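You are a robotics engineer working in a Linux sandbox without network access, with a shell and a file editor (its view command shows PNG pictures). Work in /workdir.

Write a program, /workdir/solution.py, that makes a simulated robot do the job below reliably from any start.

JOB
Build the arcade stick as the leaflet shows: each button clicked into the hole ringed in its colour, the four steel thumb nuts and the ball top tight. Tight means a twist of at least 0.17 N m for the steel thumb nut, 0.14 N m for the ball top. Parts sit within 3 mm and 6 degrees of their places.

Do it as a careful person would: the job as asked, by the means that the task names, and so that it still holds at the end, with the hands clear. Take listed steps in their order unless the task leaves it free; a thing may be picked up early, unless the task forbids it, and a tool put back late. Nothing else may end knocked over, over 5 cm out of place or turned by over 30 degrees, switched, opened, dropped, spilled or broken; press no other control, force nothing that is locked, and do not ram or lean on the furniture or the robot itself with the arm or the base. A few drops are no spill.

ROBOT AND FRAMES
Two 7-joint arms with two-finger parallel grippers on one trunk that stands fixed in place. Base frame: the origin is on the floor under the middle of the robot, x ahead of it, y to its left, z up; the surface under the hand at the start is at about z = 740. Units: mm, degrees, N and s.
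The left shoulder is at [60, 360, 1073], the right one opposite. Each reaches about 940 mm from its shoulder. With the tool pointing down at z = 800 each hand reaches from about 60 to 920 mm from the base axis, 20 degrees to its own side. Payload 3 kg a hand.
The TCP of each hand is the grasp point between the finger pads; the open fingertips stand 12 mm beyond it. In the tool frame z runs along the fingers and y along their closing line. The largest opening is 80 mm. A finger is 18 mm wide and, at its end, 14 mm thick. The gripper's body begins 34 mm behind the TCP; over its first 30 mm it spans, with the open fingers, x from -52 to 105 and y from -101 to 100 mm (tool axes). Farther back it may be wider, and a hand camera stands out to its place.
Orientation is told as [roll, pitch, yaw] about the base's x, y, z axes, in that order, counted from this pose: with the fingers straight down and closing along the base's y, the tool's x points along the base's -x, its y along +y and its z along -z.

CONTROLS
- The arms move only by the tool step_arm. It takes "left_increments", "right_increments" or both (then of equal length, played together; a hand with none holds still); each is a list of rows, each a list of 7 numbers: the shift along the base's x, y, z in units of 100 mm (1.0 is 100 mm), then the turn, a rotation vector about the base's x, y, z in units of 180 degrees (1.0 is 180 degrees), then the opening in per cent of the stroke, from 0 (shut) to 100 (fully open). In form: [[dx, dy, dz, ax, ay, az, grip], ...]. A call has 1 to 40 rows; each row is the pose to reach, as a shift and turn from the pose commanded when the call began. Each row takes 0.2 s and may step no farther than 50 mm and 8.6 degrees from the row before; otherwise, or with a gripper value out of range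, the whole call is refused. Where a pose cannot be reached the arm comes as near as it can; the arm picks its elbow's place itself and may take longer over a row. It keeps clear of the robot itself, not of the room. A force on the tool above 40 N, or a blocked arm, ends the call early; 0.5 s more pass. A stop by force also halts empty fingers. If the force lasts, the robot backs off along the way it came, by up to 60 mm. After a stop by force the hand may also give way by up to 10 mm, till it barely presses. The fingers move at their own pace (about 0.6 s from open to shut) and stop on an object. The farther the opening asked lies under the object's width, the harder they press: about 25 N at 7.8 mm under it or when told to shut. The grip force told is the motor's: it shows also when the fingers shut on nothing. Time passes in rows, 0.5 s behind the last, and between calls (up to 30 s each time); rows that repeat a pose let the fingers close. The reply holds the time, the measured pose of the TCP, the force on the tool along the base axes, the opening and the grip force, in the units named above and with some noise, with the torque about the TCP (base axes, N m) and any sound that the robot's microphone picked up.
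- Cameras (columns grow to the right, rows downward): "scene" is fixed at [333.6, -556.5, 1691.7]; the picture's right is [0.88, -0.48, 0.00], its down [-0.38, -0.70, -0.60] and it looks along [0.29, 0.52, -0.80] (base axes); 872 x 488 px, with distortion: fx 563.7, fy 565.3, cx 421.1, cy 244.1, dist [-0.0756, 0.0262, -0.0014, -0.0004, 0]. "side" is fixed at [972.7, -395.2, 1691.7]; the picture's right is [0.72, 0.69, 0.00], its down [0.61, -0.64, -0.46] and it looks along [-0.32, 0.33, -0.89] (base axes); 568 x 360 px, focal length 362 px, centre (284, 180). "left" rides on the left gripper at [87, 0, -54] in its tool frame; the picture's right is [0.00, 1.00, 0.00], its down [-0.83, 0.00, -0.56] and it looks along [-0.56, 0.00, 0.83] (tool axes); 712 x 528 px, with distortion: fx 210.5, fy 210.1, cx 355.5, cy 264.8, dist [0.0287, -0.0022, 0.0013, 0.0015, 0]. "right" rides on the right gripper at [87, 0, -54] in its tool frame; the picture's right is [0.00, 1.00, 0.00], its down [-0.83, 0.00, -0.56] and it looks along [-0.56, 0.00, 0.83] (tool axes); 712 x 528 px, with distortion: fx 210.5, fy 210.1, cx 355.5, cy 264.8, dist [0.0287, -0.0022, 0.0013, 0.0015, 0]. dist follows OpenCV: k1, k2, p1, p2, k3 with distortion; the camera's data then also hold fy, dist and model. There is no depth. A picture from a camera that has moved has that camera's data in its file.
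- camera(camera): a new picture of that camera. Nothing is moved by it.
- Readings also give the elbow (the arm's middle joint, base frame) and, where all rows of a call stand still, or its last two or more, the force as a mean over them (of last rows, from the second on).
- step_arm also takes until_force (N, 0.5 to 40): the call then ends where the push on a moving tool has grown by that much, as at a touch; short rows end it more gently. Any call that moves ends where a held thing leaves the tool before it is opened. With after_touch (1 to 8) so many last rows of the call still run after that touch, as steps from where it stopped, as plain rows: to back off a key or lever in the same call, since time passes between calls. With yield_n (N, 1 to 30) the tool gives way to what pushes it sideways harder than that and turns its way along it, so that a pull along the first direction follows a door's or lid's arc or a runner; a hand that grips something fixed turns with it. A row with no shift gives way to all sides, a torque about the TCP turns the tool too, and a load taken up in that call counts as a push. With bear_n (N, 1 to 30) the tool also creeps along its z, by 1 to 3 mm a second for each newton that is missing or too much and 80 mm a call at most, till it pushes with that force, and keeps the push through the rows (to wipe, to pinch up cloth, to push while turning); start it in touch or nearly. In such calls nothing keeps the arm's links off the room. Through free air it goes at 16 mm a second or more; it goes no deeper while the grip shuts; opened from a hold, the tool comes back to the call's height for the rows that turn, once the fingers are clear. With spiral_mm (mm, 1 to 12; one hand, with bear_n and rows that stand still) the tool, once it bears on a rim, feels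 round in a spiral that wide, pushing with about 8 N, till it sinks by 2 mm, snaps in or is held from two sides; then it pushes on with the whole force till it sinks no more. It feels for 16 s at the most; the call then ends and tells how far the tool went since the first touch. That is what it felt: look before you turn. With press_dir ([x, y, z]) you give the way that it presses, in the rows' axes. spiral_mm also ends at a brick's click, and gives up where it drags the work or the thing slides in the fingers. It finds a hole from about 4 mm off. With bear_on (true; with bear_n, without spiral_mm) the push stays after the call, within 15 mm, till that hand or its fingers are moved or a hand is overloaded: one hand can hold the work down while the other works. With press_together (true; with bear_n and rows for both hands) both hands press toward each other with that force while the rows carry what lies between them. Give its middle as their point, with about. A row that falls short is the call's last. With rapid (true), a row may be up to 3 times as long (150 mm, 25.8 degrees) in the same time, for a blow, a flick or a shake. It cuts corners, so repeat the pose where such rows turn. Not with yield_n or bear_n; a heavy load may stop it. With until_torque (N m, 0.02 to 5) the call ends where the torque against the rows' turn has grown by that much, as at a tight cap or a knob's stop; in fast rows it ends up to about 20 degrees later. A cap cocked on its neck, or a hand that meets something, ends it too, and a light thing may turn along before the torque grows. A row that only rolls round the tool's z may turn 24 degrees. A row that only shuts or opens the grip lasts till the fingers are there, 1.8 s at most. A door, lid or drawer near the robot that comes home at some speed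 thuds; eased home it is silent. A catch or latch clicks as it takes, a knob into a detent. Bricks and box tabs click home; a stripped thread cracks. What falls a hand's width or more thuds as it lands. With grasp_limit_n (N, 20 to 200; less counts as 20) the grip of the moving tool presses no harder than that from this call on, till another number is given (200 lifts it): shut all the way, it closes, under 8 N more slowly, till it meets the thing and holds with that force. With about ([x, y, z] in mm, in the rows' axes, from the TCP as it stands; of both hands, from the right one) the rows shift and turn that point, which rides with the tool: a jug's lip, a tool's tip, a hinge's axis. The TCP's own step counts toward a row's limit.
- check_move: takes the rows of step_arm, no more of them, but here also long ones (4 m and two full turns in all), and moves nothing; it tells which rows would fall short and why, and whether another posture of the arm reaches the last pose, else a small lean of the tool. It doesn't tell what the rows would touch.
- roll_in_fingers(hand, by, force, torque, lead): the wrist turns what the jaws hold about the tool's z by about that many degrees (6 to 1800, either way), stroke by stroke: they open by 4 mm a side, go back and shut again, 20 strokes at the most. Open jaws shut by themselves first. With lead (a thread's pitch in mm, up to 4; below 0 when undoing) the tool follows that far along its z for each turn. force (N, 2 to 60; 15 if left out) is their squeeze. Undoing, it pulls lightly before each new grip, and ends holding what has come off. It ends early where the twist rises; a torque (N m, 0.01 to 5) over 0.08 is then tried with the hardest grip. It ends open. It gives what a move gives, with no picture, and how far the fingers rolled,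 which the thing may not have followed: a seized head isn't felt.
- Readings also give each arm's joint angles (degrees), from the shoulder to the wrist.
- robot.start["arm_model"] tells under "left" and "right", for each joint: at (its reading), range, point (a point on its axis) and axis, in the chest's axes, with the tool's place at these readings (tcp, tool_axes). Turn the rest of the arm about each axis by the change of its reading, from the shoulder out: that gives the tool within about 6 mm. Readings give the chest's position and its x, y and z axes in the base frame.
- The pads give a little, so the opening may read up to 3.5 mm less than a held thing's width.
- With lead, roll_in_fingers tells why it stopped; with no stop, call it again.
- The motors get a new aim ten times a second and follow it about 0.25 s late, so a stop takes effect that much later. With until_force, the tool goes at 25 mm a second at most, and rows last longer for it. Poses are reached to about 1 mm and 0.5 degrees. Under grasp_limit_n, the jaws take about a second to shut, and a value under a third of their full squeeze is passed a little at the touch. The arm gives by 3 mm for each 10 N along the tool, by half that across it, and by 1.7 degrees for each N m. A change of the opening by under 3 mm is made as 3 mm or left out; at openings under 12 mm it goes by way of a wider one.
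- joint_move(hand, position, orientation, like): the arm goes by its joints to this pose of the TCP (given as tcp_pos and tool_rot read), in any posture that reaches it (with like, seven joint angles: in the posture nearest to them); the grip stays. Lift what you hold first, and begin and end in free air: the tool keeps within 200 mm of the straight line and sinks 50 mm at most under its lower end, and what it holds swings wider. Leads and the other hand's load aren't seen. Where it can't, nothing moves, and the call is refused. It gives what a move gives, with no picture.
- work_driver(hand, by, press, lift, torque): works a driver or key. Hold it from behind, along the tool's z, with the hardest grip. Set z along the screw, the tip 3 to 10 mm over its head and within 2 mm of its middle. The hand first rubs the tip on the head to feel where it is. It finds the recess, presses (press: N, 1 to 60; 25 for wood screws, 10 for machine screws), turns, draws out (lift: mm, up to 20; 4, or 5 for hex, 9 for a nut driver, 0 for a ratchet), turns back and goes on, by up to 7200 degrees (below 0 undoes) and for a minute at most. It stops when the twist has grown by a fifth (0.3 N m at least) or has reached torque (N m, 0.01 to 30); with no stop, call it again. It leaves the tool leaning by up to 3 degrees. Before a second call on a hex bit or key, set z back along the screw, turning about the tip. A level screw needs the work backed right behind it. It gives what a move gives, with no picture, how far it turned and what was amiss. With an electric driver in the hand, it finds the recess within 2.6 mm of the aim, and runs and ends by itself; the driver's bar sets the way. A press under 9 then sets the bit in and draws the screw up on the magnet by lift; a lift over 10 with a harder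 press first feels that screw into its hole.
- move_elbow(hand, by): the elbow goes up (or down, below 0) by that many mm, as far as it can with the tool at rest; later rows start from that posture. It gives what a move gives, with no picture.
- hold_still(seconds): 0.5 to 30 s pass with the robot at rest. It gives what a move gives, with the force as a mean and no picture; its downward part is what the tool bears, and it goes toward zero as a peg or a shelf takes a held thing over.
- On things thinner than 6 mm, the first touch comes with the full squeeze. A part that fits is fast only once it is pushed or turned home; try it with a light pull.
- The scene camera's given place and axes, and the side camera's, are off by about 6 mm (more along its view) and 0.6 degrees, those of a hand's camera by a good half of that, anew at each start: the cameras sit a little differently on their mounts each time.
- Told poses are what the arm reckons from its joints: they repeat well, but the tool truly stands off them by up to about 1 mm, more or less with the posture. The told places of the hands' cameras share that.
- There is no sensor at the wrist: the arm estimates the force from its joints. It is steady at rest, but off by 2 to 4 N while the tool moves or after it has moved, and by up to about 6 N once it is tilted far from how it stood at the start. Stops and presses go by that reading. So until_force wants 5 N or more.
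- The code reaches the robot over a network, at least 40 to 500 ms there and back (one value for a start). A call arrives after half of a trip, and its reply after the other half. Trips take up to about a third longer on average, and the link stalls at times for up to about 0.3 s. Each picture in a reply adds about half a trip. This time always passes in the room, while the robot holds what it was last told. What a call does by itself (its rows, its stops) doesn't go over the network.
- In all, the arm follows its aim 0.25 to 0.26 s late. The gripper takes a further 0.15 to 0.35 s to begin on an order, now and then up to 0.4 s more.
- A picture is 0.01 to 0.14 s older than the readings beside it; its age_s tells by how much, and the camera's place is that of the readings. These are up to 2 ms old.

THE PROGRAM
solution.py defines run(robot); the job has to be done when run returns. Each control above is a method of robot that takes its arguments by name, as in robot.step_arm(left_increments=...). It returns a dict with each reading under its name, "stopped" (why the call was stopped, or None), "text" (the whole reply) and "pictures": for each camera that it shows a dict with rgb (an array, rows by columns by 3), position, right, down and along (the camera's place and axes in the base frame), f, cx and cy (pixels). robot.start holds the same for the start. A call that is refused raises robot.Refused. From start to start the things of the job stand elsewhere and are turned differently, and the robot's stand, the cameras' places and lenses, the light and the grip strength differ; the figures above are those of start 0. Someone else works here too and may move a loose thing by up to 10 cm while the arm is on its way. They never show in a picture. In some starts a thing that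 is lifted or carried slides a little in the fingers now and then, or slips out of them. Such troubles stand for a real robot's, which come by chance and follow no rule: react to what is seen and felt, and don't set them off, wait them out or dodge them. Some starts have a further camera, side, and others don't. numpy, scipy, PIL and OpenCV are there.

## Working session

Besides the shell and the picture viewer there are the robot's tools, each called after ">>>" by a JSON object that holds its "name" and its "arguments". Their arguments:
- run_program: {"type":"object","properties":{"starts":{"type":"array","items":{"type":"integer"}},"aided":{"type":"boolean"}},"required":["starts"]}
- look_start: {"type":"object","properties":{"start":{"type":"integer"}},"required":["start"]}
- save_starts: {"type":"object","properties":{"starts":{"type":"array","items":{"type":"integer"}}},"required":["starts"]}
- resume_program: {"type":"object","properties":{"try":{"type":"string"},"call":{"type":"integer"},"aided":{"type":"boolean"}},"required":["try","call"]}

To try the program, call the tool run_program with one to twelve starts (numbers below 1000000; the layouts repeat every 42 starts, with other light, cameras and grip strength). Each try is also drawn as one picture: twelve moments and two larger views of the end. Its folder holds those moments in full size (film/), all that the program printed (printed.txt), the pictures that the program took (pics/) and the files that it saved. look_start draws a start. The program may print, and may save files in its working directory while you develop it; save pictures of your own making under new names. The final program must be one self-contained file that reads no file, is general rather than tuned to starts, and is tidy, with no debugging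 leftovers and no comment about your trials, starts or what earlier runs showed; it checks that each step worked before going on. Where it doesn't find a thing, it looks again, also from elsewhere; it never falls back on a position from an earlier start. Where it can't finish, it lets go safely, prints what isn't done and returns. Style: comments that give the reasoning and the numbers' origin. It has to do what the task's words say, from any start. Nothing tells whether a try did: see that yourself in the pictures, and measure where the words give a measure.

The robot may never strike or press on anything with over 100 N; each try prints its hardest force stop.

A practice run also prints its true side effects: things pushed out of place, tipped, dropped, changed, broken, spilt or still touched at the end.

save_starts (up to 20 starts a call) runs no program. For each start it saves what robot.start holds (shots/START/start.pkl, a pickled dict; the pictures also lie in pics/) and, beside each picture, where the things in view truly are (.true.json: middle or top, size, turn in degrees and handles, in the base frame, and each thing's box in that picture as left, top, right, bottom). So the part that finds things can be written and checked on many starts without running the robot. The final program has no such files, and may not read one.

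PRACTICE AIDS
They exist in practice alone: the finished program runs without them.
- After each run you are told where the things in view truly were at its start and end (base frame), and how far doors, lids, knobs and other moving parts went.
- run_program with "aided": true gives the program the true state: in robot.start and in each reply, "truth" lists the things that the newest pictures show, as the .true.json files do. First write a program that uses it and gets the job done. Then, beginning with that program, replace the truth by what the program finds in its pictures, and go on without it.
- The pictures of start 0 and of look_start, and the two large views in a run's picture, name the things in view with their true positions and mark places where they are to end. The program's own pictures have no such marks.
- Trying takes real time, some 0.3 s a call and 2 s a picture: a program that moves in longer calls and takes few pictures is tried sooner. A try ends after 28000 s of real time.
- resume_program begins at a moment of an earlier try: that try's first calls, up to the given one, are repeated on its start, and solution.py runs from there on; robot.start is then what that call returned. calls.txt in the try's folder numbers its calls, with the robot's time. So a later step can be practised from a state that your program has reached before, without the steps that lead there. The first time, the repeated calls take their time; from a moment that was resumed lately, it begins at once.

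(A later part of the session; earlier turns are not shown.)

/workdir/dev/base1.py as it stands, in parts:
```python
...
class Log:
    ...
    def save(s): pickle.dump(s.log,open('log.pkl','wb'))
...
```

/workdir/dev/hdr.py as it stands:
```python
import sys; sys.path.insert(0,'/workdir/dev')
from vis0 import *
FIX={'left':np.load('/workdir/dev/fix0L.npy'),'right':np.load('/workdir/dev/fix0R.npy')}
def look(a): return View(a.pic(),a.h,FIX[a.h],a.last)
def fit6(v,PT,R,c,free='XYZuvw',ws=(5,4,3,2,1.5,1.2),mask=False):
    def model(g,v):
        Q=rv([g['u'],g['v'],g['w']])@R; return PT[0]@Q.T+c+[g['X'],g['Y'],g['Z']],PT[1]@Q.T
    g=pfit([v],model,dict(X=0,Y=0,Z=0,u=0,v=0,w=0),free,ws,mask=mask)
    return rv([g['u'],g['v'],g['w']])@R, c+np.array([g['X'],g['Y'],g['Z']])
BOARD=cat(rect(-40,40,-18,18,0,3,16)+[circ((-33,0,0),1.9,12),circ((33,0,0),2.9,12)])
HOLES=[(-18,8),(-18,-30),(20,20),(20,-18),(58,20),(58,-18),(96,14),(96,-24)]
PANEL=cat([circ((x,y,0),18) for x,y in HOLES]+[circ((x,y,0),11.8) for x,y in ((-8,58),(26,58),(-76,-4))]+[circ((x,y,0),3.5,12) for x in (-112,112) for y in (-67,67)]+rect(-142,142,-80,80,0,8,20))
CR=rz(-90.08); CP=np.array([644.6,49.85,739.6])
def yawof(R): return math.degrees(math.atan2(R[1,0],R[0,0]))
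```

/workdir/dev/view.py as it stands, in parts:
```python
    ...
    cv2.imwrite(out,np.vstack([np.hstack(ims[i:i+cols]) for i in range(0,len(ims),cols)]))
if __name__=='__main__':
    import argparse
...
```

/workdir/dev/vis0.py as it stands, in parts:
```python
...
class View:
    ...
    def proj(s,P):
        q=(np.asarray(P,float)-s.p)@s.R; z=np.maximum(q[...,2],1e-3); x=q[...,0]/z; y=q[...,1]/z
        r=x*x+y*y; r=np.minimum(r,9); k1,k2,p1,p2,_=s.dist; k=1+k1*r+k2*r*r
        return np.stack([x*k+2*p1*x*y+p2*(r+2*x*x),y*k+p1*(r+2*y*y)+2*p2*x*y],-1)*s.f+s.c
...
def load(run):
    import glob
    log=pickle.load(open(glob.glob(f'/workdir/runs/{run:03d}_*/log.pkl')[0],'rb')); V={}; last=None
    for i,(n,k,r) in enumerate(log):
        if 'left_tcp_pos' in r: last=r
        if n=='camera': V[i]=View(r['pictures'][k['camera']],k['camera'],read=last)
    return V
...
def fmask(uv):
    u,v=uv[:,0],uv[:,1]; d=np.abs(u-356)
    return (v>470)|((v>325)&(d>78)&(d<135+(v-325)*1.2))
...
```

View /workdir/pics/m.png

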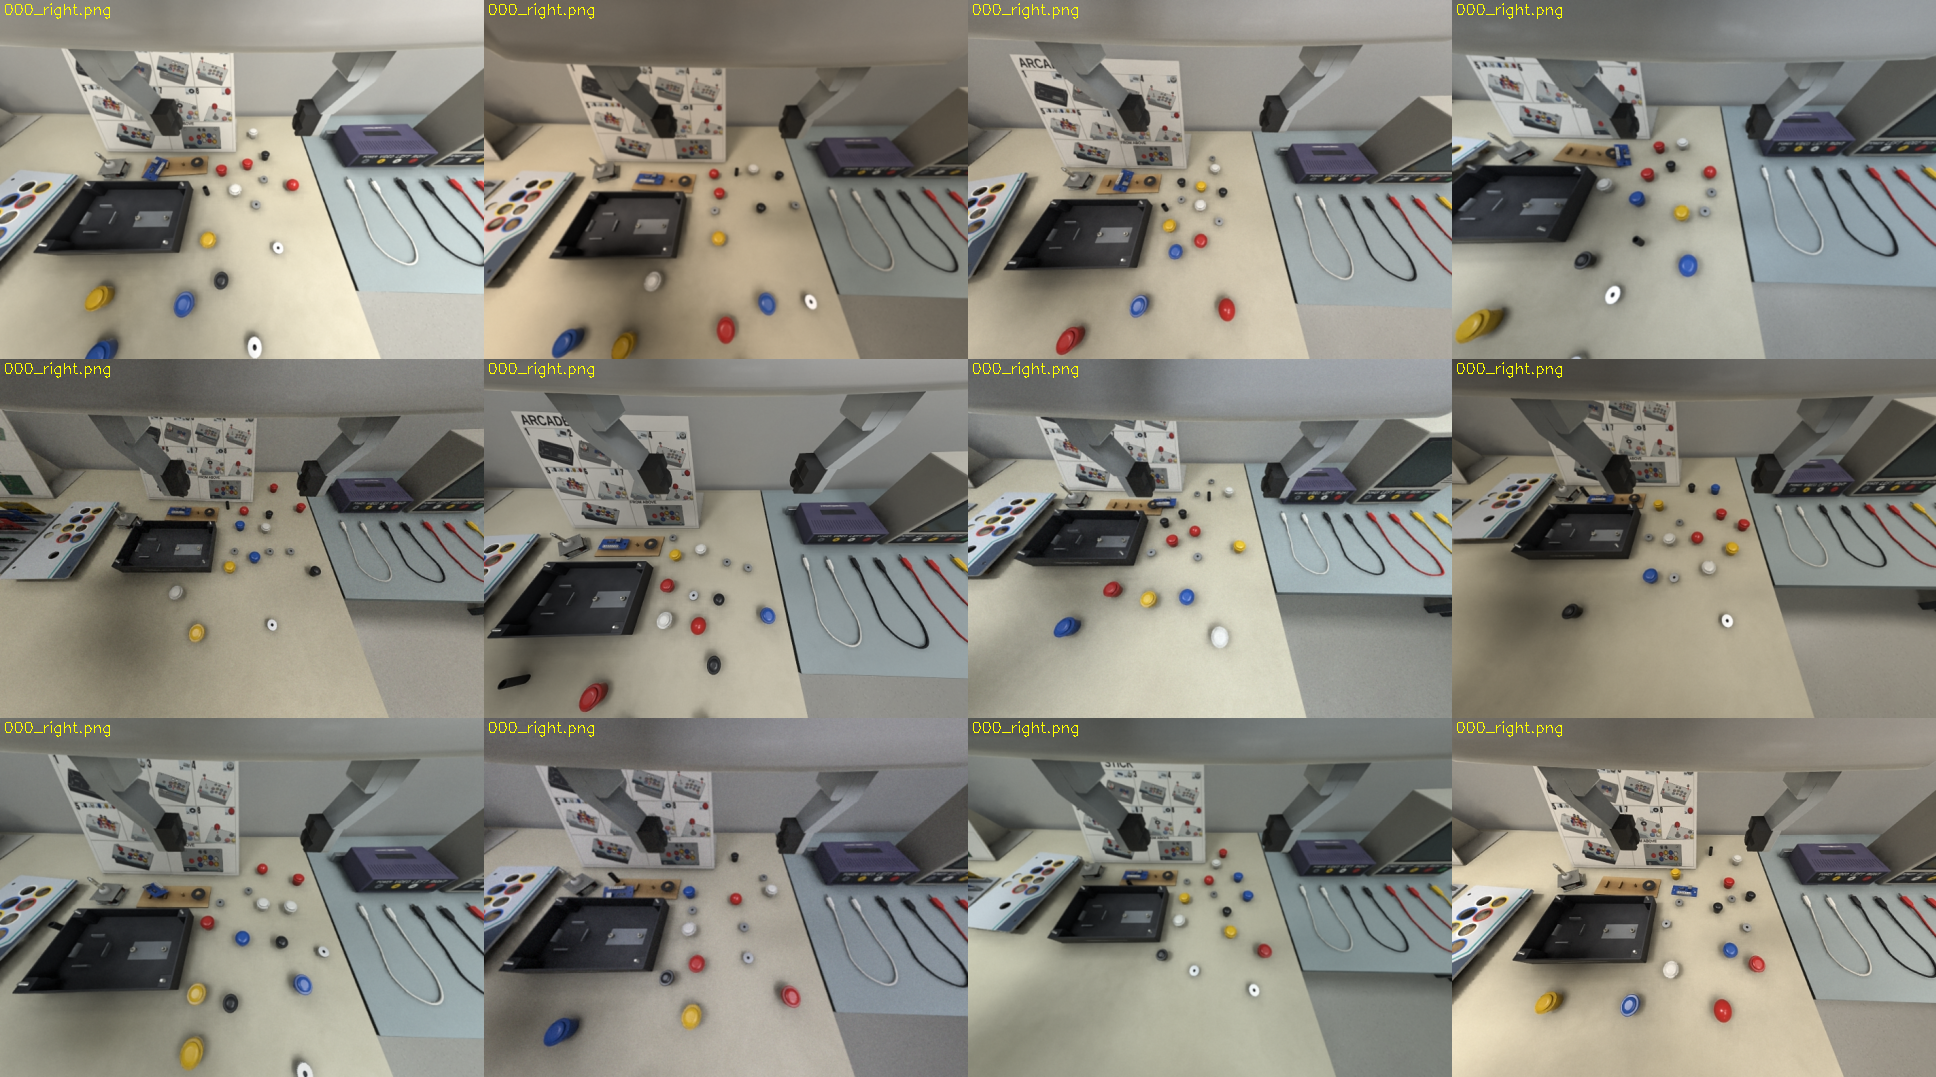

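```bash
cd /workdir && cat > dev/e1.py <<'EOF'
def run(robot):
    robot=Log(robot)
    L=Arm(robot,'left'); R=Arm(robot,'right'); L.v=R.v=False
    def pic(a): robot.camera(camera=a.h)
    L.go([420,480,1080],0)
    for p,g in (((400,-330),12),((400,-60),46),((600,-100),79),((600,-380),79),((770,-380),79),((740,-130),79)):
        R.go([*p,920],0,g=g); pic(R)
    for y in (-90,0,90,180):
        R.go([620,20,870],y,g=46); pic(R)
    R.go([600,-100,950],90); R.go([400,-420,1050],0)
    for p,g in (((430,330),12),((430,80),46),((720,130),79),((660,360),79)):
        L.go([*p,920],0,g=g); pic(L)
    for y in (90,0,-90,-180):
        L.go([620,300,870],y,g=46); pic(L)
    robot.save()
EOF
cat dev/hdr.py dev/e1.py > solution.py
```

```text
(no output)
```

>>> {"name": "run_program", "arguments": {"starts": [4,5,7,9,10,12,13,41]}}

```text
start 4: the program ran to its end; ended at 56 s after 39 calls; force stops 0; side effects: none; picture: runs/025_start4/film.png
truly, at the start (base frame, mm): lever unit middle [743.0, 206.0, 780.0], turned 146.0 degrees; encoder board middle [747.0, -74.0, 756.0], turned -159.0 degrees; shaft sleeve middle [513.0, -171.0, 757.0], turned 85.0 degrees; dust washer middle [745.0, -50.0, 760.0], turned -98.0 degrees; control panel middle [643.0, 378.0, 768.0], turned -8.0 degrees; steel thumb nut middle [434.0, -147.0, 746.0], turned 116.0 degrees; steel thumb nut middle [361.0, -121.0, 746.0], turned 143.0 degrees; steel thumb nut middle [625.0, -319.0, 746.0], turned 21.0 degrees; steel thumb nut middle [577.0, -302.0, 746.0], turned -159.0 degrees; red arcade button middle [673.0, -159.0, 755.0], turned 107.0 degrees; yellow arcade button middle [406.0, 27.0, 755.0], turned -38.0 degrees; blue arcade button middle [603.0, -148.0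, 755.0], turned -77.0 degrees; white arcade button middle [788.0, -242.0, 755.0], turned 159.0 degrees; blue arcade button middle [474.0, -267.0, 755.0], turned -100.0 degrees; white arcade button middle [639.0, -64.0, 755.0], turned -89.0 degrees; red arcade button middle [774.0, -174.0, 755.0], turned -27.0 degrees
truly, at the end (base frame, mm): lever unit middle [743.0, 206.0, 780.0], turned 146.0 degrees; encoder board middle [747.0, -74.0, 756.0], turned -159.0 degrees; shaft sleeve middle [513.0, -171.0, 757.0], turned 85.0 degrees; dust washer middle [745.0, -50.0, 760.0], turned -98.0 degrees; control panel middle [643.0, 378.0, 768.0], turned -8.0 degrees; steel thumb nut middle [434.0, -147.0, 746.0], turned 116.0 degrees; steel thumb nut middle [361.0, -121.0, 746.0], turned 143.0 degrees; steel thumb nut middle [625.0, -319.0, 746.0], turned 21.0 degrees; steel thumb nut middle [577.0, -302.0, 746.0], turned -159.0 degrees; red arcade button middle [673.0, -159.0, 755.0], turned 107.0 degrees; yellow arcade button middle [406.0, 27.0, 755.0], turned -38.0 degrees; blue arcade button middle [603.0, -148.0, 755.0], turned -77.0 degrees; white arcade button middle [788.0, -242.0, 755.0], turned 159.0 degrees; blue arcade button middle [474.0, -267.0, 755.0], turned -100.0 degrees; white arcade button middle [639.0, -64.0, 755.0], turned -89.0 degrees; red arcade button middle [774.0, -174.0, 755.0], turned -27.0 degrees

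start 5: the program ran to its end; ended at 63 s after 39 calls; force stops 0; side effects: none; picture: runs/025_start5/film.png
truly, at the start (base frame, mm): lever unit middle [748.0, 185.0, 780.0], turned -96.0 degrees; encoder board middle [796.0, 19.0, 761.0], turned -92.0 degrees; shaft sleeve middle [828.0, -156.0, 757.0], turned 8.0 degrees; dust washer middle [793.0, -92.0, 757.0], turned -92.0 degrees; control panel middle [683.0, 315.0, 768.0], turned 1.0 degrees; steel thumb nut middle [633.0, -365.0, 746.0], turned -121.0 degrees; steel thumb nut middle [438.0, -285.0, 746.0], turned -48.0 degrees; steel thumb nut middle [632.0, -190.0, 746.0], turned 92.0 degrees; steel thumb nut middle [632.0, -300.0, 746.0], turned -158.0 degrees; red arcade button middle [819.0, -434.0, 755.0], turned -109.0 degrees; yellow arcade button middle [422.0, -116.0, 755.0], turned -108.0 degrees; blue arcade button middle [608.0, -251.0, 755.0], turned 87.0 degrees; white arcade button middle [719.0, -293.0, 755.0], turned -152.0 degrees; blue arcade button middle [730.0, -206.0, 755.0], turned 61.0 degrees; white arcade button middle [506.0, -47.0, 755.0], turned -39.0 degrees; red arcade button middle [936.0, -346.0, 755.0], turned -20.0 degrees
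truly, at the end (base frame, mm): lever unit middle [748.0, 185.0, 780.0], turned -96.0 degrees; encoder board middle [796.0, 19.0, 761.0], turned -92.0 degrees; shaft sleeve middle [828.0, -156.0, 757.0], turned 8.0 degrees; dust washer middle [793.0, -92.0, 757.0], turned -92.0 degrees; control panel middle [683.0, 315.0, 768.0], turned 1.0 degrees; steel thumb nut middle [633.0, -365.0, 746.0], turned -121.0 degrees; steel thumb nut middle [438.0, -285.0, 746.0], turned -48.0 degrees; steel thumb nut middle [632.0, -190.0, 746.0], turned 92.0 degrees; steel thumb nut middle [632.0, -300.0, 746.0], turned -158.0 degrees; red arcade button middle [819.0, -434.0, 755.0], turned -109.0 degrees; yellow arcade button middle [422.0, -116.0, 755.0], turned -108.0 degrees; blue arcade button middle [608.0, -251.0, 755.0], turned 87.0 degrees; white arcade button middle [719.0, -293.0, 755.0], turned -152.0 degrees; blue arcade button middle [730.0, -206.0, 755.0], turned 61.0 degrees; white arcade button middle [506.0, -47.0, 755.0], turned -39.0 degrees; red arcade button middle [936.0, -346.0, 755.0], turned -20.0 degrees

start 7: the program ran to its end; ended at 58 s after 39 calls; force stops 0; side effects: none; picture: runs/025_start7/film.png
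truly, at the start (base frame, mm): lever unit middle [751.0, 30.0, 780.0], turned -176.0 degrees; encoder board middle [744.0, -265.0, 762.0], turned -88.0 degrees; shaft sleeve middle [776.0, -420.0, 757.0], turned 64.0 degrees; dust washer middle [734.0, -230.0, 758.0], turned -90.0 degrees; control panel middle [625.0, 170.0, 768.0], turned 0.0 degrees; steel thumb nut middle [539.0, -391.0, 746.0], turned 18.0 degrees; steel thumb nut middle [551.0, -264.0, 746.0], turned 164.0 degrees; steel thumb nut middle [800.0, -375.0, 746.0], turned 65.0 degrees; steel thumb nut middle [878.0, -429.0, 746.0], turned 43.0 degrees; red arcade button middle [586.0, -317.0, 755.0], turned -41.0 degrees; yellow arcade button middle [567.0, -505.0, 755.0], turned -57.0 degrees; blue arcade button middle [434.0, -373.0, 755.0], turned 139.0 degrees; white arcade button middle [362.0, -443.0, 755.0], turned 13.0 degrees; blue arcade button middle [382.0, -143.0, 755.0], turned 16.0 degrees; white arcade button middle [803.0, -493.0, 755.0], turned 84.0 degrees; red arcade button middle [452.0, -203.0, 755.0], turned -11.0 degrees
truly, at the end (base frame, mm): lever unit middle [751.0, 30.0, 780.0], turned -176.0 degrees; encoder board middle [744.0, -265.0, 762.0], turned -88.0 degrees; shaft sleeve middle [776.0, -420.0, 757.0], turned 64.0 degrees; dust washer middle [734.0, -230.0, 758.0], turned -90.0 degrees; control panel middle [625.0, 170.0, 768.0], turned 0.0 degrees; steel thumb nut middle [539.0, -391.0, 746.0], turned 18.0 degrees; steel thumb nut middle [551.0, -264.0, 746.0], turned 164.0 degrees; steel thumb nut middle [800.0, -375.0, 746.0], turned 65.0 degrees; steel thumb nut middle [878.0, -429.0, 746.0], turned 43.0 degrees; red arcade button middle [586.0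, -317.0, 755.0], turned -41.0 degrees; yellow arcade button middle [567.0, -505.0, 755.0], turned -57.0 degrees; blue arcade button middle [434.0, -373.0, 755.0], turned 139.0 degrees; white arcade button middle [362.0, -443.0, 755.0], turned 13.0 degrees; blue arcade button middle [382.0, -143.0, 755.0], turned 16.0 degrees; white arcade button middle [803.0, -493.0, 755.0], turned 84.0 degrees; red arcade button middle [452.0, -203.0, 755.0], turned -11.0 degrees

start 9: the program ran to its end; ended at 63 s after 39 calls; force stops 0; side effects: none; picture: runs/025_start9/film.png
truly, at the start (base frame, mm): lever unit middle [737.0, 208.0, 780.0], turned 86.0 degrees; encoder board middle [755.0, 96.0, 759.0], turned 52.0 degrees; shaft sleeve middle [641.0, 268.0, 757.0], turned 178.0 degrees; dust washer middle [737.0, -28.0, 757.0], turned -90.0 degrees; control panel middle [639.0, 389.0, 768.0], turned -6.0 degrees; steel thumb nut middle [412.0, -242.0, 746.0], turned -142.0 degrees; steel thumb nut middle [584.0, -328.0, 746.0], turned 172.0 degrees; steel thumb nut middle [712.0, -89.0, 746.0], turned -103.0 degrees; steel thumb nut middle [753.0, -168.0, 746.0], turned 3.0 degrees; red arcade button middle [650.0, -66.0, 755.0], turned 99.0 degrees; yellow arcade button middle [436.0, -72.0, 755.0], turned -89.0 degrees; blue arcade button middle [522.0, -264.0, 755.0], turned 101.0 degrees; white arcade button middle [702.0, -204.0, 755.0], turned -49.0 degrees; blue arcade button middle [611.0, -150.0, 755.0], turned -124.0 degrees; white arcade button middle [693.0, -274.0, 755.0], turned -94.0 degrees; red arcade button middle [791.0, -317.0, 755.0], turned -143.0 degrees
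truly, at the end (base frame, mm): lever unit middle [737.0, 208.0, 780.0], turned 86.0 degrees; encoder board middle [755.0, 96.0, 759.0], turned 52.0 degrees; shaft sleeve middle [641.0, 268.0, 757.0], turned 178.0 degrees; dust washer middle [737.0, -28.0, 757.0], turned -90.0 degrees; control panel middle [639.0, 389.0, 768.0], turned -6.0 degrees; steel thumb nut middle [412.0, -242.0, 746.0], turned -142.0 degrees; steel thumb nut middle [584.0, -328.0, 746.0], turned 172.0 degrees; steel thumb nut middle [712.0, -89.0, 746.0], turned -103.0 degrees; steel thumb nut middle [753.0, -168.0, 746.0], turned 3.0 degrees; red arcade button middle [650.0, -66.0, 755.0], turned 99.0 degrees; yellow arcade button middle [436.0, -72.0, 755.0], turned -89.0 degrees; blue arcade button middle [522.0, -264.0, 755.0], turned 101.0 degrees; white arcade button middle [702.0, -204.0, 755.0], turned -49.0 degrees; blue arcade button middle [611.0, -150.0, 755.0], turned -124.0 degrees; white arcade button middle [693.0, -274.0, 755.0], turned -94.0 degrees; red arcade button middle [791.0, -317.0, 755.0], turned -143.0 degrees

start 10: the program ran to its end; ended at 59 s after 39 calls; force stops 0; side effects: none; picture: runs/025_start10/film.png
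truly, at the start (base frame, mm): lever unit middle [735.0, 130.0, 780.0], turned 61.0 degrees; encoder board middle [711.0, 23.0, 757.0], turned 93.0 degrees; shaft sleeve middle [758.0, 46.0, 763.0], turned -17.0 degrees; dust washer middle [734.0, -109.0, 757.0], turned -90.0 degrees; control panel middle [649.0, 286.0, 768.0], turned 2.0 degrees; steel thumb nut middle [776.0, -395.0, 746.0], turned 173.0 degrees; steel thumb nut middle [541.0, -327.0, 746.0], turned 15.0 degrees; steel thumb nut middle [612.0, -323.0, 746.0], turned -113.0 degrees; steel thumb nut middle [659.0, -189.0, 746.0], turned 5.0 degrees; red arcade button middle [528.0, -218.0, 755.0], turned 87.0 degrees; yellow arcade button middle [347.0, -157.0, 755.0], turned -89.0 degrees; blue arcade button middle [430.0, -9.0, 755.0], turned 16.0 degrees; white arcade button middle [603.0, -191.0, 755.0], turned -75.0 degrees; blue arcade button middle [713.0, -175.0, 755.0], turned 161.0 degrees; white arcade button middle [720.0, -406.0, 755.0], turned 44.0 degrees; red arcade button middle [474.0, -399.0, 755.0], turned -45.0 degrees
truly, at the end (base frame, mm): lever unit middle [735.0, 130.0, 780.0], turned 61.0 degrees; encoder board middle [711.0, 23.0, 757.0], turned 93.0 degrees; shaft sleeve middle [758.0, 46.0, 763.0], turned -17.0 degrees; dust washer middle [734.0, -109.0, 757.0], turned -90.0 degrees; control panel middle [649.0, 286.0, 768.0], turned 2.0 degrees; steel thumb nut middle [776.0, -395.0, 746.0], turned 173.0 degrees; steel thumb nut middle [541.0, -327.0, 746.0], turned 15.0 degrees; steel thumb nut middle [612.0, -323.0, 746.0], turned -113.0 degrees; steel thumb nut middle [659.0, -189.0, 746.0], turned 5.0 degrees; red arcade button middle [528.0, -218.0,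 755.0], turned 87.0 degrees; yellow arcade button middle [347.0, -157.0, 755.0], turned -89.0 degrees; blue arcade button middle [430.0, -9.0, 755.0], turned 16.0 degrees; white arcade button middle [603.0, -191.0, 755.0], turned -75.0 degrees; blue arcade button middle [713.0, -175.0, 755.0], turned 161.0 degrees; white arcade button middle [720.0, -406.0, 755.0], turned 44.0 degrees; red arcade button middle [474.0, -399.0, 755.0], turned -45.0 degrees

start 12: the program ran to its end; ended at 67 s after 39 calls; force stops 0; side effects: none; picture: runs/025_start12/film.png
truly, at the start (base frame, mm): lever unit middle [751.0, 247.0, 780.0], turned -63.0 degrees; encoder board middle [724.0, -104.0, 746.0], turned -97.0 degrees; shaft sleeve middle [897.0, -195.0, 757.0], turned -34.0 degrees; dust washer middle [734.0, 6.0, 757.0], turned -93.0 degrees; control panel middle [567.0, 403.0, 768.0], turned -4.0 degrees; steel thumb nut middle [676.0, -90.0, 746.0], turned 77.0 degrees; steel thumb nut middle [609.0, -61.0, 746.0], turned -3.0 degrees; steel thumb nut middle [690.0, -246.0, 746.0], turned 60.0 degrees; steel thumb nut middle [600.0, -272.0, 746.0], turned 159.0 degrees; red arcade button middle [511.0, -272.0, 755.0], turned 168.0 degrees; yellow arcade button middle [447.0, 140.0, 755.0], turned 168.0 degrees; blue arcade button middle [441.0, -15.0, 755.0], turned -149.0 degrees; white arcade button middle [500.0, -85.0, 755.0], turned 118.0 degrees; blue arcade button middle [540.0, -218.0, 755.0], turned -98.0 degrees; white arcade button middle [851.0, -285.0, 755.0], turned -10.0 degrees; red arcade button middle [746.0, -243.0, 755.0], turned -109.0 degrees
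truly, at the end (base frame, mm): lever unit middle [751.0, 247.0, 780.0], turned -63.0 degrees; encoder board middle [724.0, -104.0, 746.0], turned -97.0 degrees; shaft sleeve middle [897.0, -195.0, 757.0], turned -34.0 degrees; dust washer middle [734.0, 6.0, 757.0], turned -93.0 degrees; control panel middle [567.0, 403.0, 768.0], turned -4.0 degrees; steel thumb nut middle [676.0, -90.0, 746.0], turned 77.0 degrees; steel thumb nut middle [609.0, -61.0, 746.0], turned -3.0 degrees; steel thumb nut middle [690.0, -246.0, 746.0], turned 60.0 degrees; steel thumb nut middle [600.0, -272.0, 746.0], turned 159.0 degrees; red arcade button middle [511.0, -272.0, 755.0], turned 168.0 degrees; yellow arcade button middle [447.0, 140.0, 755.0], turned 168.0 degrees; blue arcade button middle [441.0, -15.0, 755.0], turned -149.0 degrees; white arcade button middle [500.0, -85.0, 755.0], turned 118.0 degrees; blue arcade button middle [540.0, -218.0, 755.0], turned -98.0 degrees; white arcade button middle [851.0, -285.0, 755.0], turned -10.0 degrees; red arcade button middle [746.0, -243.0, 755.0], turned -109.0 degrees

start 13: the program ran to its end; ended at 56 s after 39 calls; force stops 0; side effects: none; picture: runs/025_start13/film.png
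truly, at the start (base frame, mm): lever unit middle [762.0, 237.0, 780.0], turned -71.0 degrees; encoder board middle [739.0, -128.0, 764.0], turned -70.0 degrees; shaft sleeve middle [706.0, 104.0, 757.0], turned -16.0 degrees; dust washer middle [741.0, -87.0, 758.0], turned -88.0 degrees; control panel middle [541.0, 315.0, 768.0], turned -9.0 degrees; steel thumb nut middle [754.0, -264.0, 746.0], turned -120.0 degrees; steel thumb nut middle [551.0, -256.0, 746.0], turned -104.0 degrees; steel thumb nut middle [552.0, -204.0, 746.0], turned 139.0 degrees; steel thumb nut middle [610.0, -200.0, 746.0], turned -90.0 degrees; red arcade button middle [467.0, 119.0, 755.0], turned -37.0 degrees; yellow arcade button middle [579.0, -150.0, 755.0], turned -32.0 degrees; blue arcade button middle [439.0, -16.0, 755.0], turned 47.0 degrees; white arcade button middle [699.0, -205.0, 755.0], turned 87.0 degrees; blue arcade button middle [368.0, -237.0, 755.0], turned -124.0 degrees; white arcade button middle [461.0, -242.0, 755.0], turned -66.0 degrees; red arcade button middle [451.0, -94.0, 755.0], turned -43.0 degrees
truly, at the end (base frame, mm): lever unit middle [762.0, 237.0, 780.0], turned -71.0 degrees; encoder board middle [739.0, -128.0, 764.0], turned -70.0 degrees; shaft sleeve middle [706.0, 104.0, 757.0], turned -16.0 degrees; dust washer middle [741.0, -87.0, 758.0], turned -88.0 degrees; control panel middle [541.0, 315.0, 768.0], turned -9.0 degrees; steel thumb nut middle [754.0, -264.0, 746.0], turned -120.0 degrees; steel thumb nut middle [551.0, -256.0, 746.0], turned -104.0 degrees; steel thumb nut middle [552.0, -204.0, 746.0], turned 139.0 degrees; steel thumb nut middle [610.0, -200.0, 746.0], turned -90.0 degrees; red arcade button middle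 [467.0, 119.0, 755.0], turned -37.0 degrees; yellow arcade button middle [579.0, -150.0, 755.0], turned -32.0 degrees; blue arcade button middle [439.0, -16.0, 755.0], turned 47.0 degrees; white arcade button middle [699.0, -205.0, 755.0], turned 87.0 degrees; blue arcade button middle [368.0, -237.0, 755.0], turned -124.0 degrees; white arcade button middle [461.0, -242.0, 755.0], turned -66.0 degrees; red arcade button middle [451.0, -94.0, 755.0], turned -43.0 degrees

start 41: the program ran to its end; ended at 66 s after 39 calls; force stops 0; side effects: none; picture: runs/025_start41/film.png
truly, at the start (base frame, mm): lever unit middle [754.0, 152.0, 780.0], turned -27.0 degrees; encoder board middle [720.0, -136.0, 752.0], turned -91.0 degrees; shaft sleeve middle [609.0, -260.0, 757.0], turned 76.0 degrees; dust washer middle [750.0, -122.0, 757.0], turned -90.0 degrees; control panel middle [537.0, 279.0, 768.0], turned -22.0 degrees; steel thumb nut middle [525.0, -234.0, 746.0], turned 40.0 degrees; steel thumb nut middle [545.0, -377.0, 746.0], turned 106.0 degrees; steel thumb nut middle [623.0, -423.0, 746.0], turned -50.0 degrees; steel thumb nut middle [769.0, -214.0, 746.0], turned -140.0 degrees; red arcade button middle [660.0, -281.0, 755.0], turned 65.0 degrees; yellow arcade button middle [442.0, -189.0, 755.0], turned -164.0 degrees; blue arcade button middle [391.0, 16.0, 755.0], turned -123.0 degrees; white arcade button middle [591.0, -212.0, 755.0], turned -34.0 degrees; blue arcade button middle [377.0, -289.0, 755.0], turned -143.0 degrees; white arcade button middle [646.0, -349.0, 755.0], turned 168.0 degrees; red arcade button middle [711.0, -219.0, 755.0], turned -13.0 degrees
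truly, at the end (base frame, mm): lever unit middle [754.0, 152.0, 780.0], turned -27.0 degrees; encoder board middle [720.0, -136.0, 752.0], turned -91.0 degrees; shaft sleeve middle [609.0, -260.0, 757.0], turned 76.0 degrees; dust washer middle [750.0, -122.0, 757.0], turned -90.0 degrees; control panel middle [537.0, 279.0, 768.0], turned -22.0 degrees; steel thumb nut middle [525.0, -234.0, 746.0], turned 40.0 degrees; steel thumb nut middle [545.0, -377.0, 746.0], turned 106.0 degrees; steel thumb nut middle [623.0, -423.0, 746.0], turned -50.0 degrees; steel thumb nut middle [769.0, -214.0, 746.0], turned -140.0 degrees; red arcade button middle [660.0, -281.0, 755.0], turned 65.0 degrees; yellow arcade button middle [442.0, -189.0, 755.0], turned -164.0 degrees; blue arcade button middle [391.0, 16.0, 755.0], turned -123.0 degrees; white arcade button middle [591.0, -212.0, 755.0], turned -34.0 degrees; blue arcade button middle [377.0, -289.0, 755.0], turned -143.0 degrees; white arcade button middle [646.0, -349.0, 755.0], turned 168.0 degrees; red arcade button middle [711.0, -219.0, 755.0], turned -13.0 degrees
```

```bash
cd /workdir && cat > dev/m5.py <<'EOF'
import sys; sys.path.insert(0,'/workdir/dev')
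from vis0 import *
import glob
def loads(d):
    log=pickle.load(open(d+'/log.pkl','rb')); V=[]; last=None
    for i,(n,k,r) in enumerate(log):
        if 'left_tcp_pos' in r: last=r
        if n=='camera': V.append(View(r['pictures'][k['camera']],k['camera'],read=last))
    return V
if __name__=='__main__':
    ims=[]
    for s in (4,5,7,9,10,12,13,41):
        V=loads(f'/workdir/runs/025_start{s}')
        x,y=np.meshgrid(np.arange(1050,230,-2.),np.arange(750,-620,-2.),indexing='ij'); P=np.stack([x,y,0*x+740],-1)
        best=np.full(x.shape,1e9); im=np.zeros(x.shape+(3,),np.uint8)
        for v in V[:6]+V[10:14]:
            uv=v.proj(P).astype(np.float32); d=np.linalg.norm(P-v.p,axis=2); ok=(uv[...,0]>0)&(uv[...,0]<711)&(uv[...,1]>0)&(uv[...,1]<440)&(((P-v.p)@v.R)[...,2]>30)&~fmask(uv.reshape(-1,2)).reshape(x.shape)
            d[~ok]=1e9; m=d<best; best[m]=d[m]; im[m]=cv2.remap(v.rgb,uv[...,0],uv[...,1],cv2.INTER_LINEAR)[m]
        for X in range(300,1050,100): im[(1050-X)//2,::6]=(255,0,255); cv2.putText(im,str(X),(0,(1050-X)//2),0,0.4,(255,0,255))
        for Y in range(-600,750,200): im[::6,(750-Y)//2]=(255,0,255); cv2.putText(im,str(Y),((750-Y)//2,10),0,0.4,(255,0,255))
        cv2.putText(im,str(s),(40,400),0,0.8,(0,255,255),2); ims.append(im)
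    ims.append(ims[0]*0)
    save(np.vstack([np.hstack(ims[i:i+3]) for i in (0,3,6)]))
EOF
python3 dev/m5.py
```

```text
(no output)
```

View /workdir/pics/m.png

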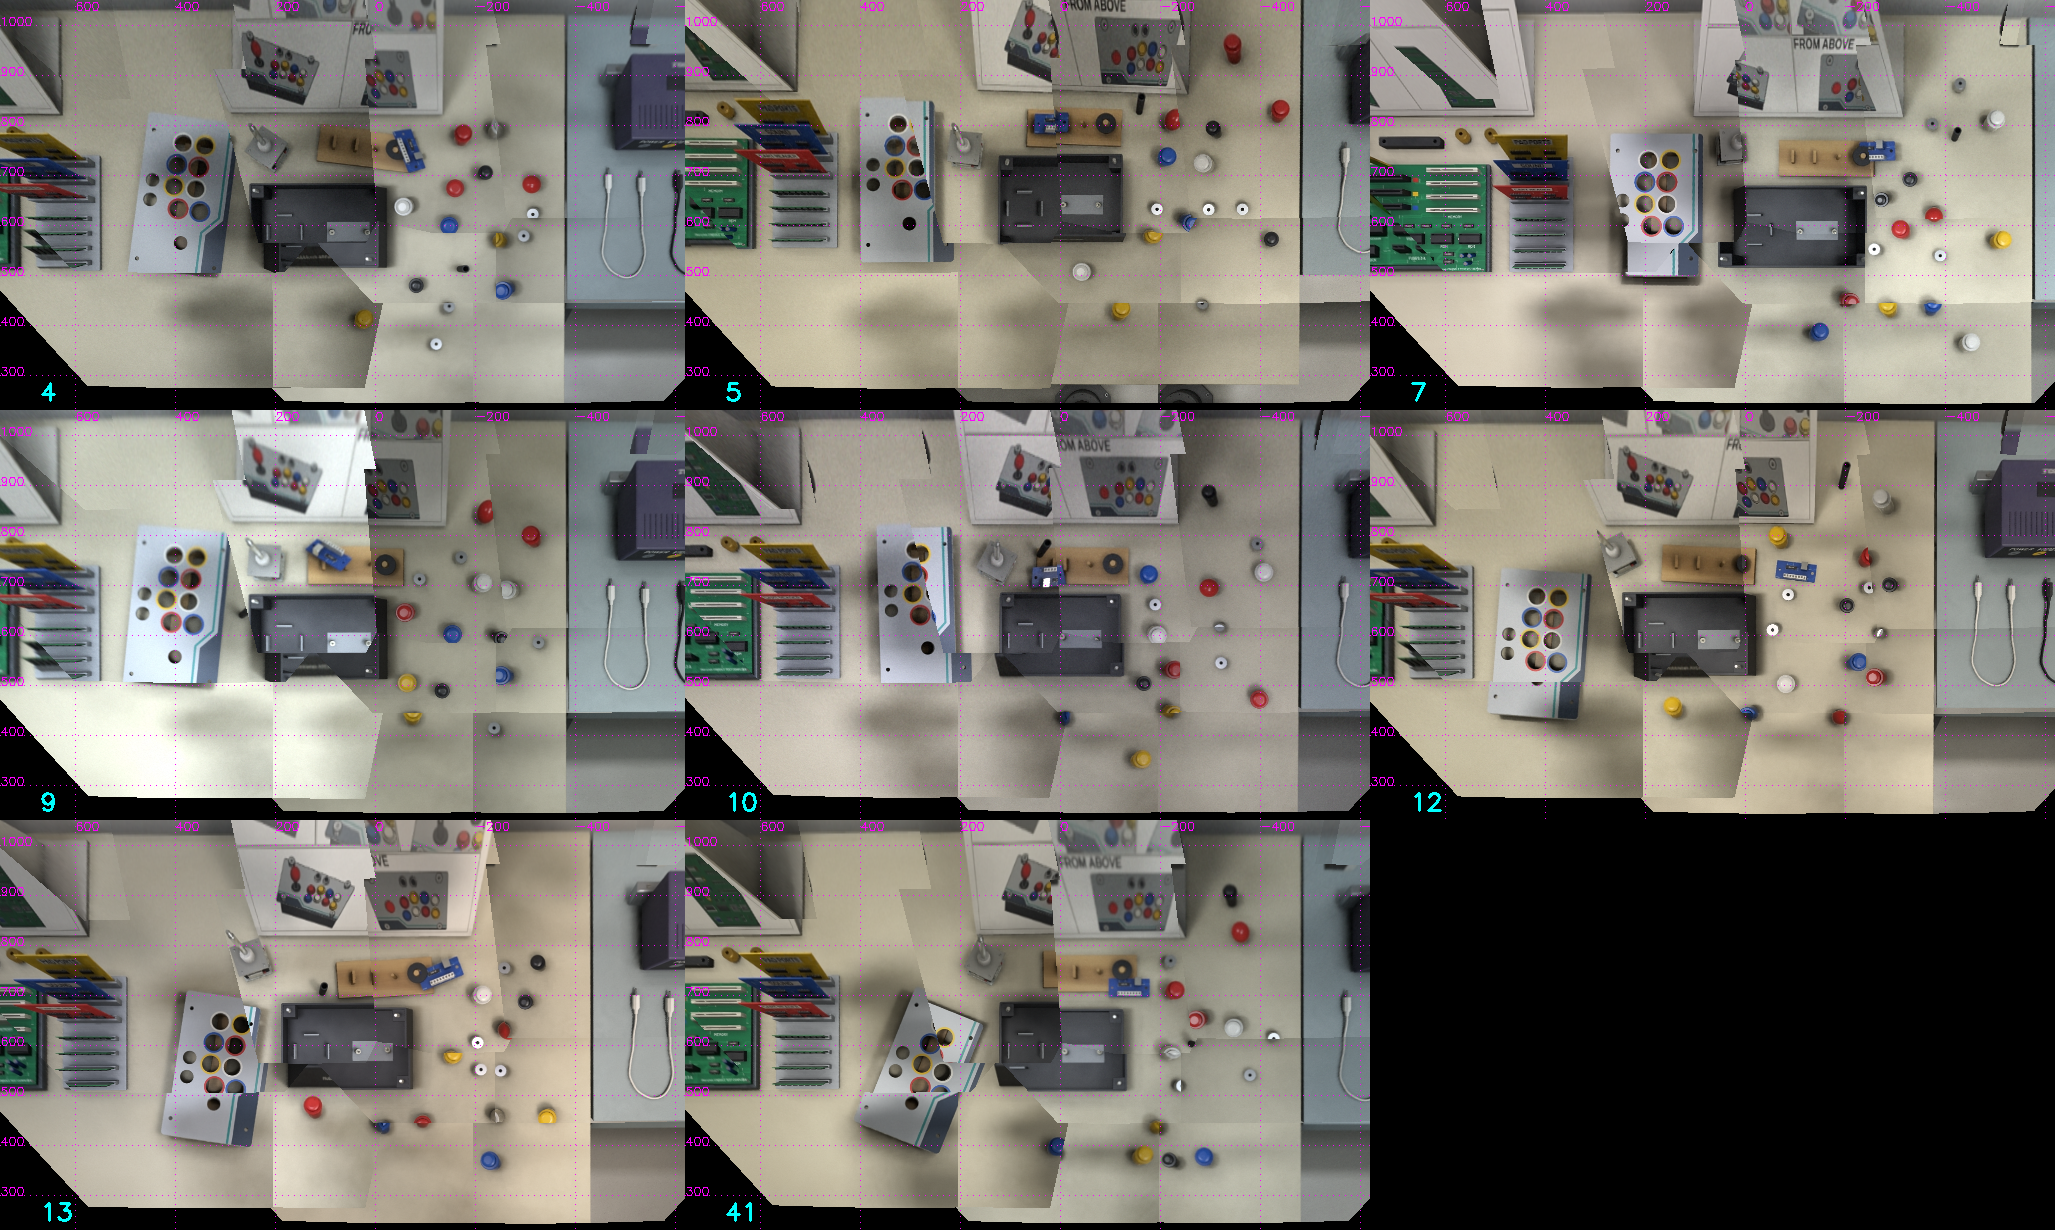

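```bash
cd /workdir && cat > dev/m6.py <<'EOF'
from m5 import *
ims=[]
for s,i,u in ((4,0,356),(4,1,300),(4,2,262),(12,11,412),(12,12,450),(5,1,300)):
    V=loads(f'/workdir/runs/025_start{s}'); v=V[i]
    c=gam(v.rgb[300:400,u-50:u+50],0.5)[::-1,::-1]; ims.append(cv2.resize(c,None,fx=6,fy=6,interpolation=cv2.INTER_CUBIC))
save(np.vstack([np.hstack(ims[:3]),np.hstack(ims[3:])]))
EOF
cd dev; python3 m6.py
```

```text
(no output)
```

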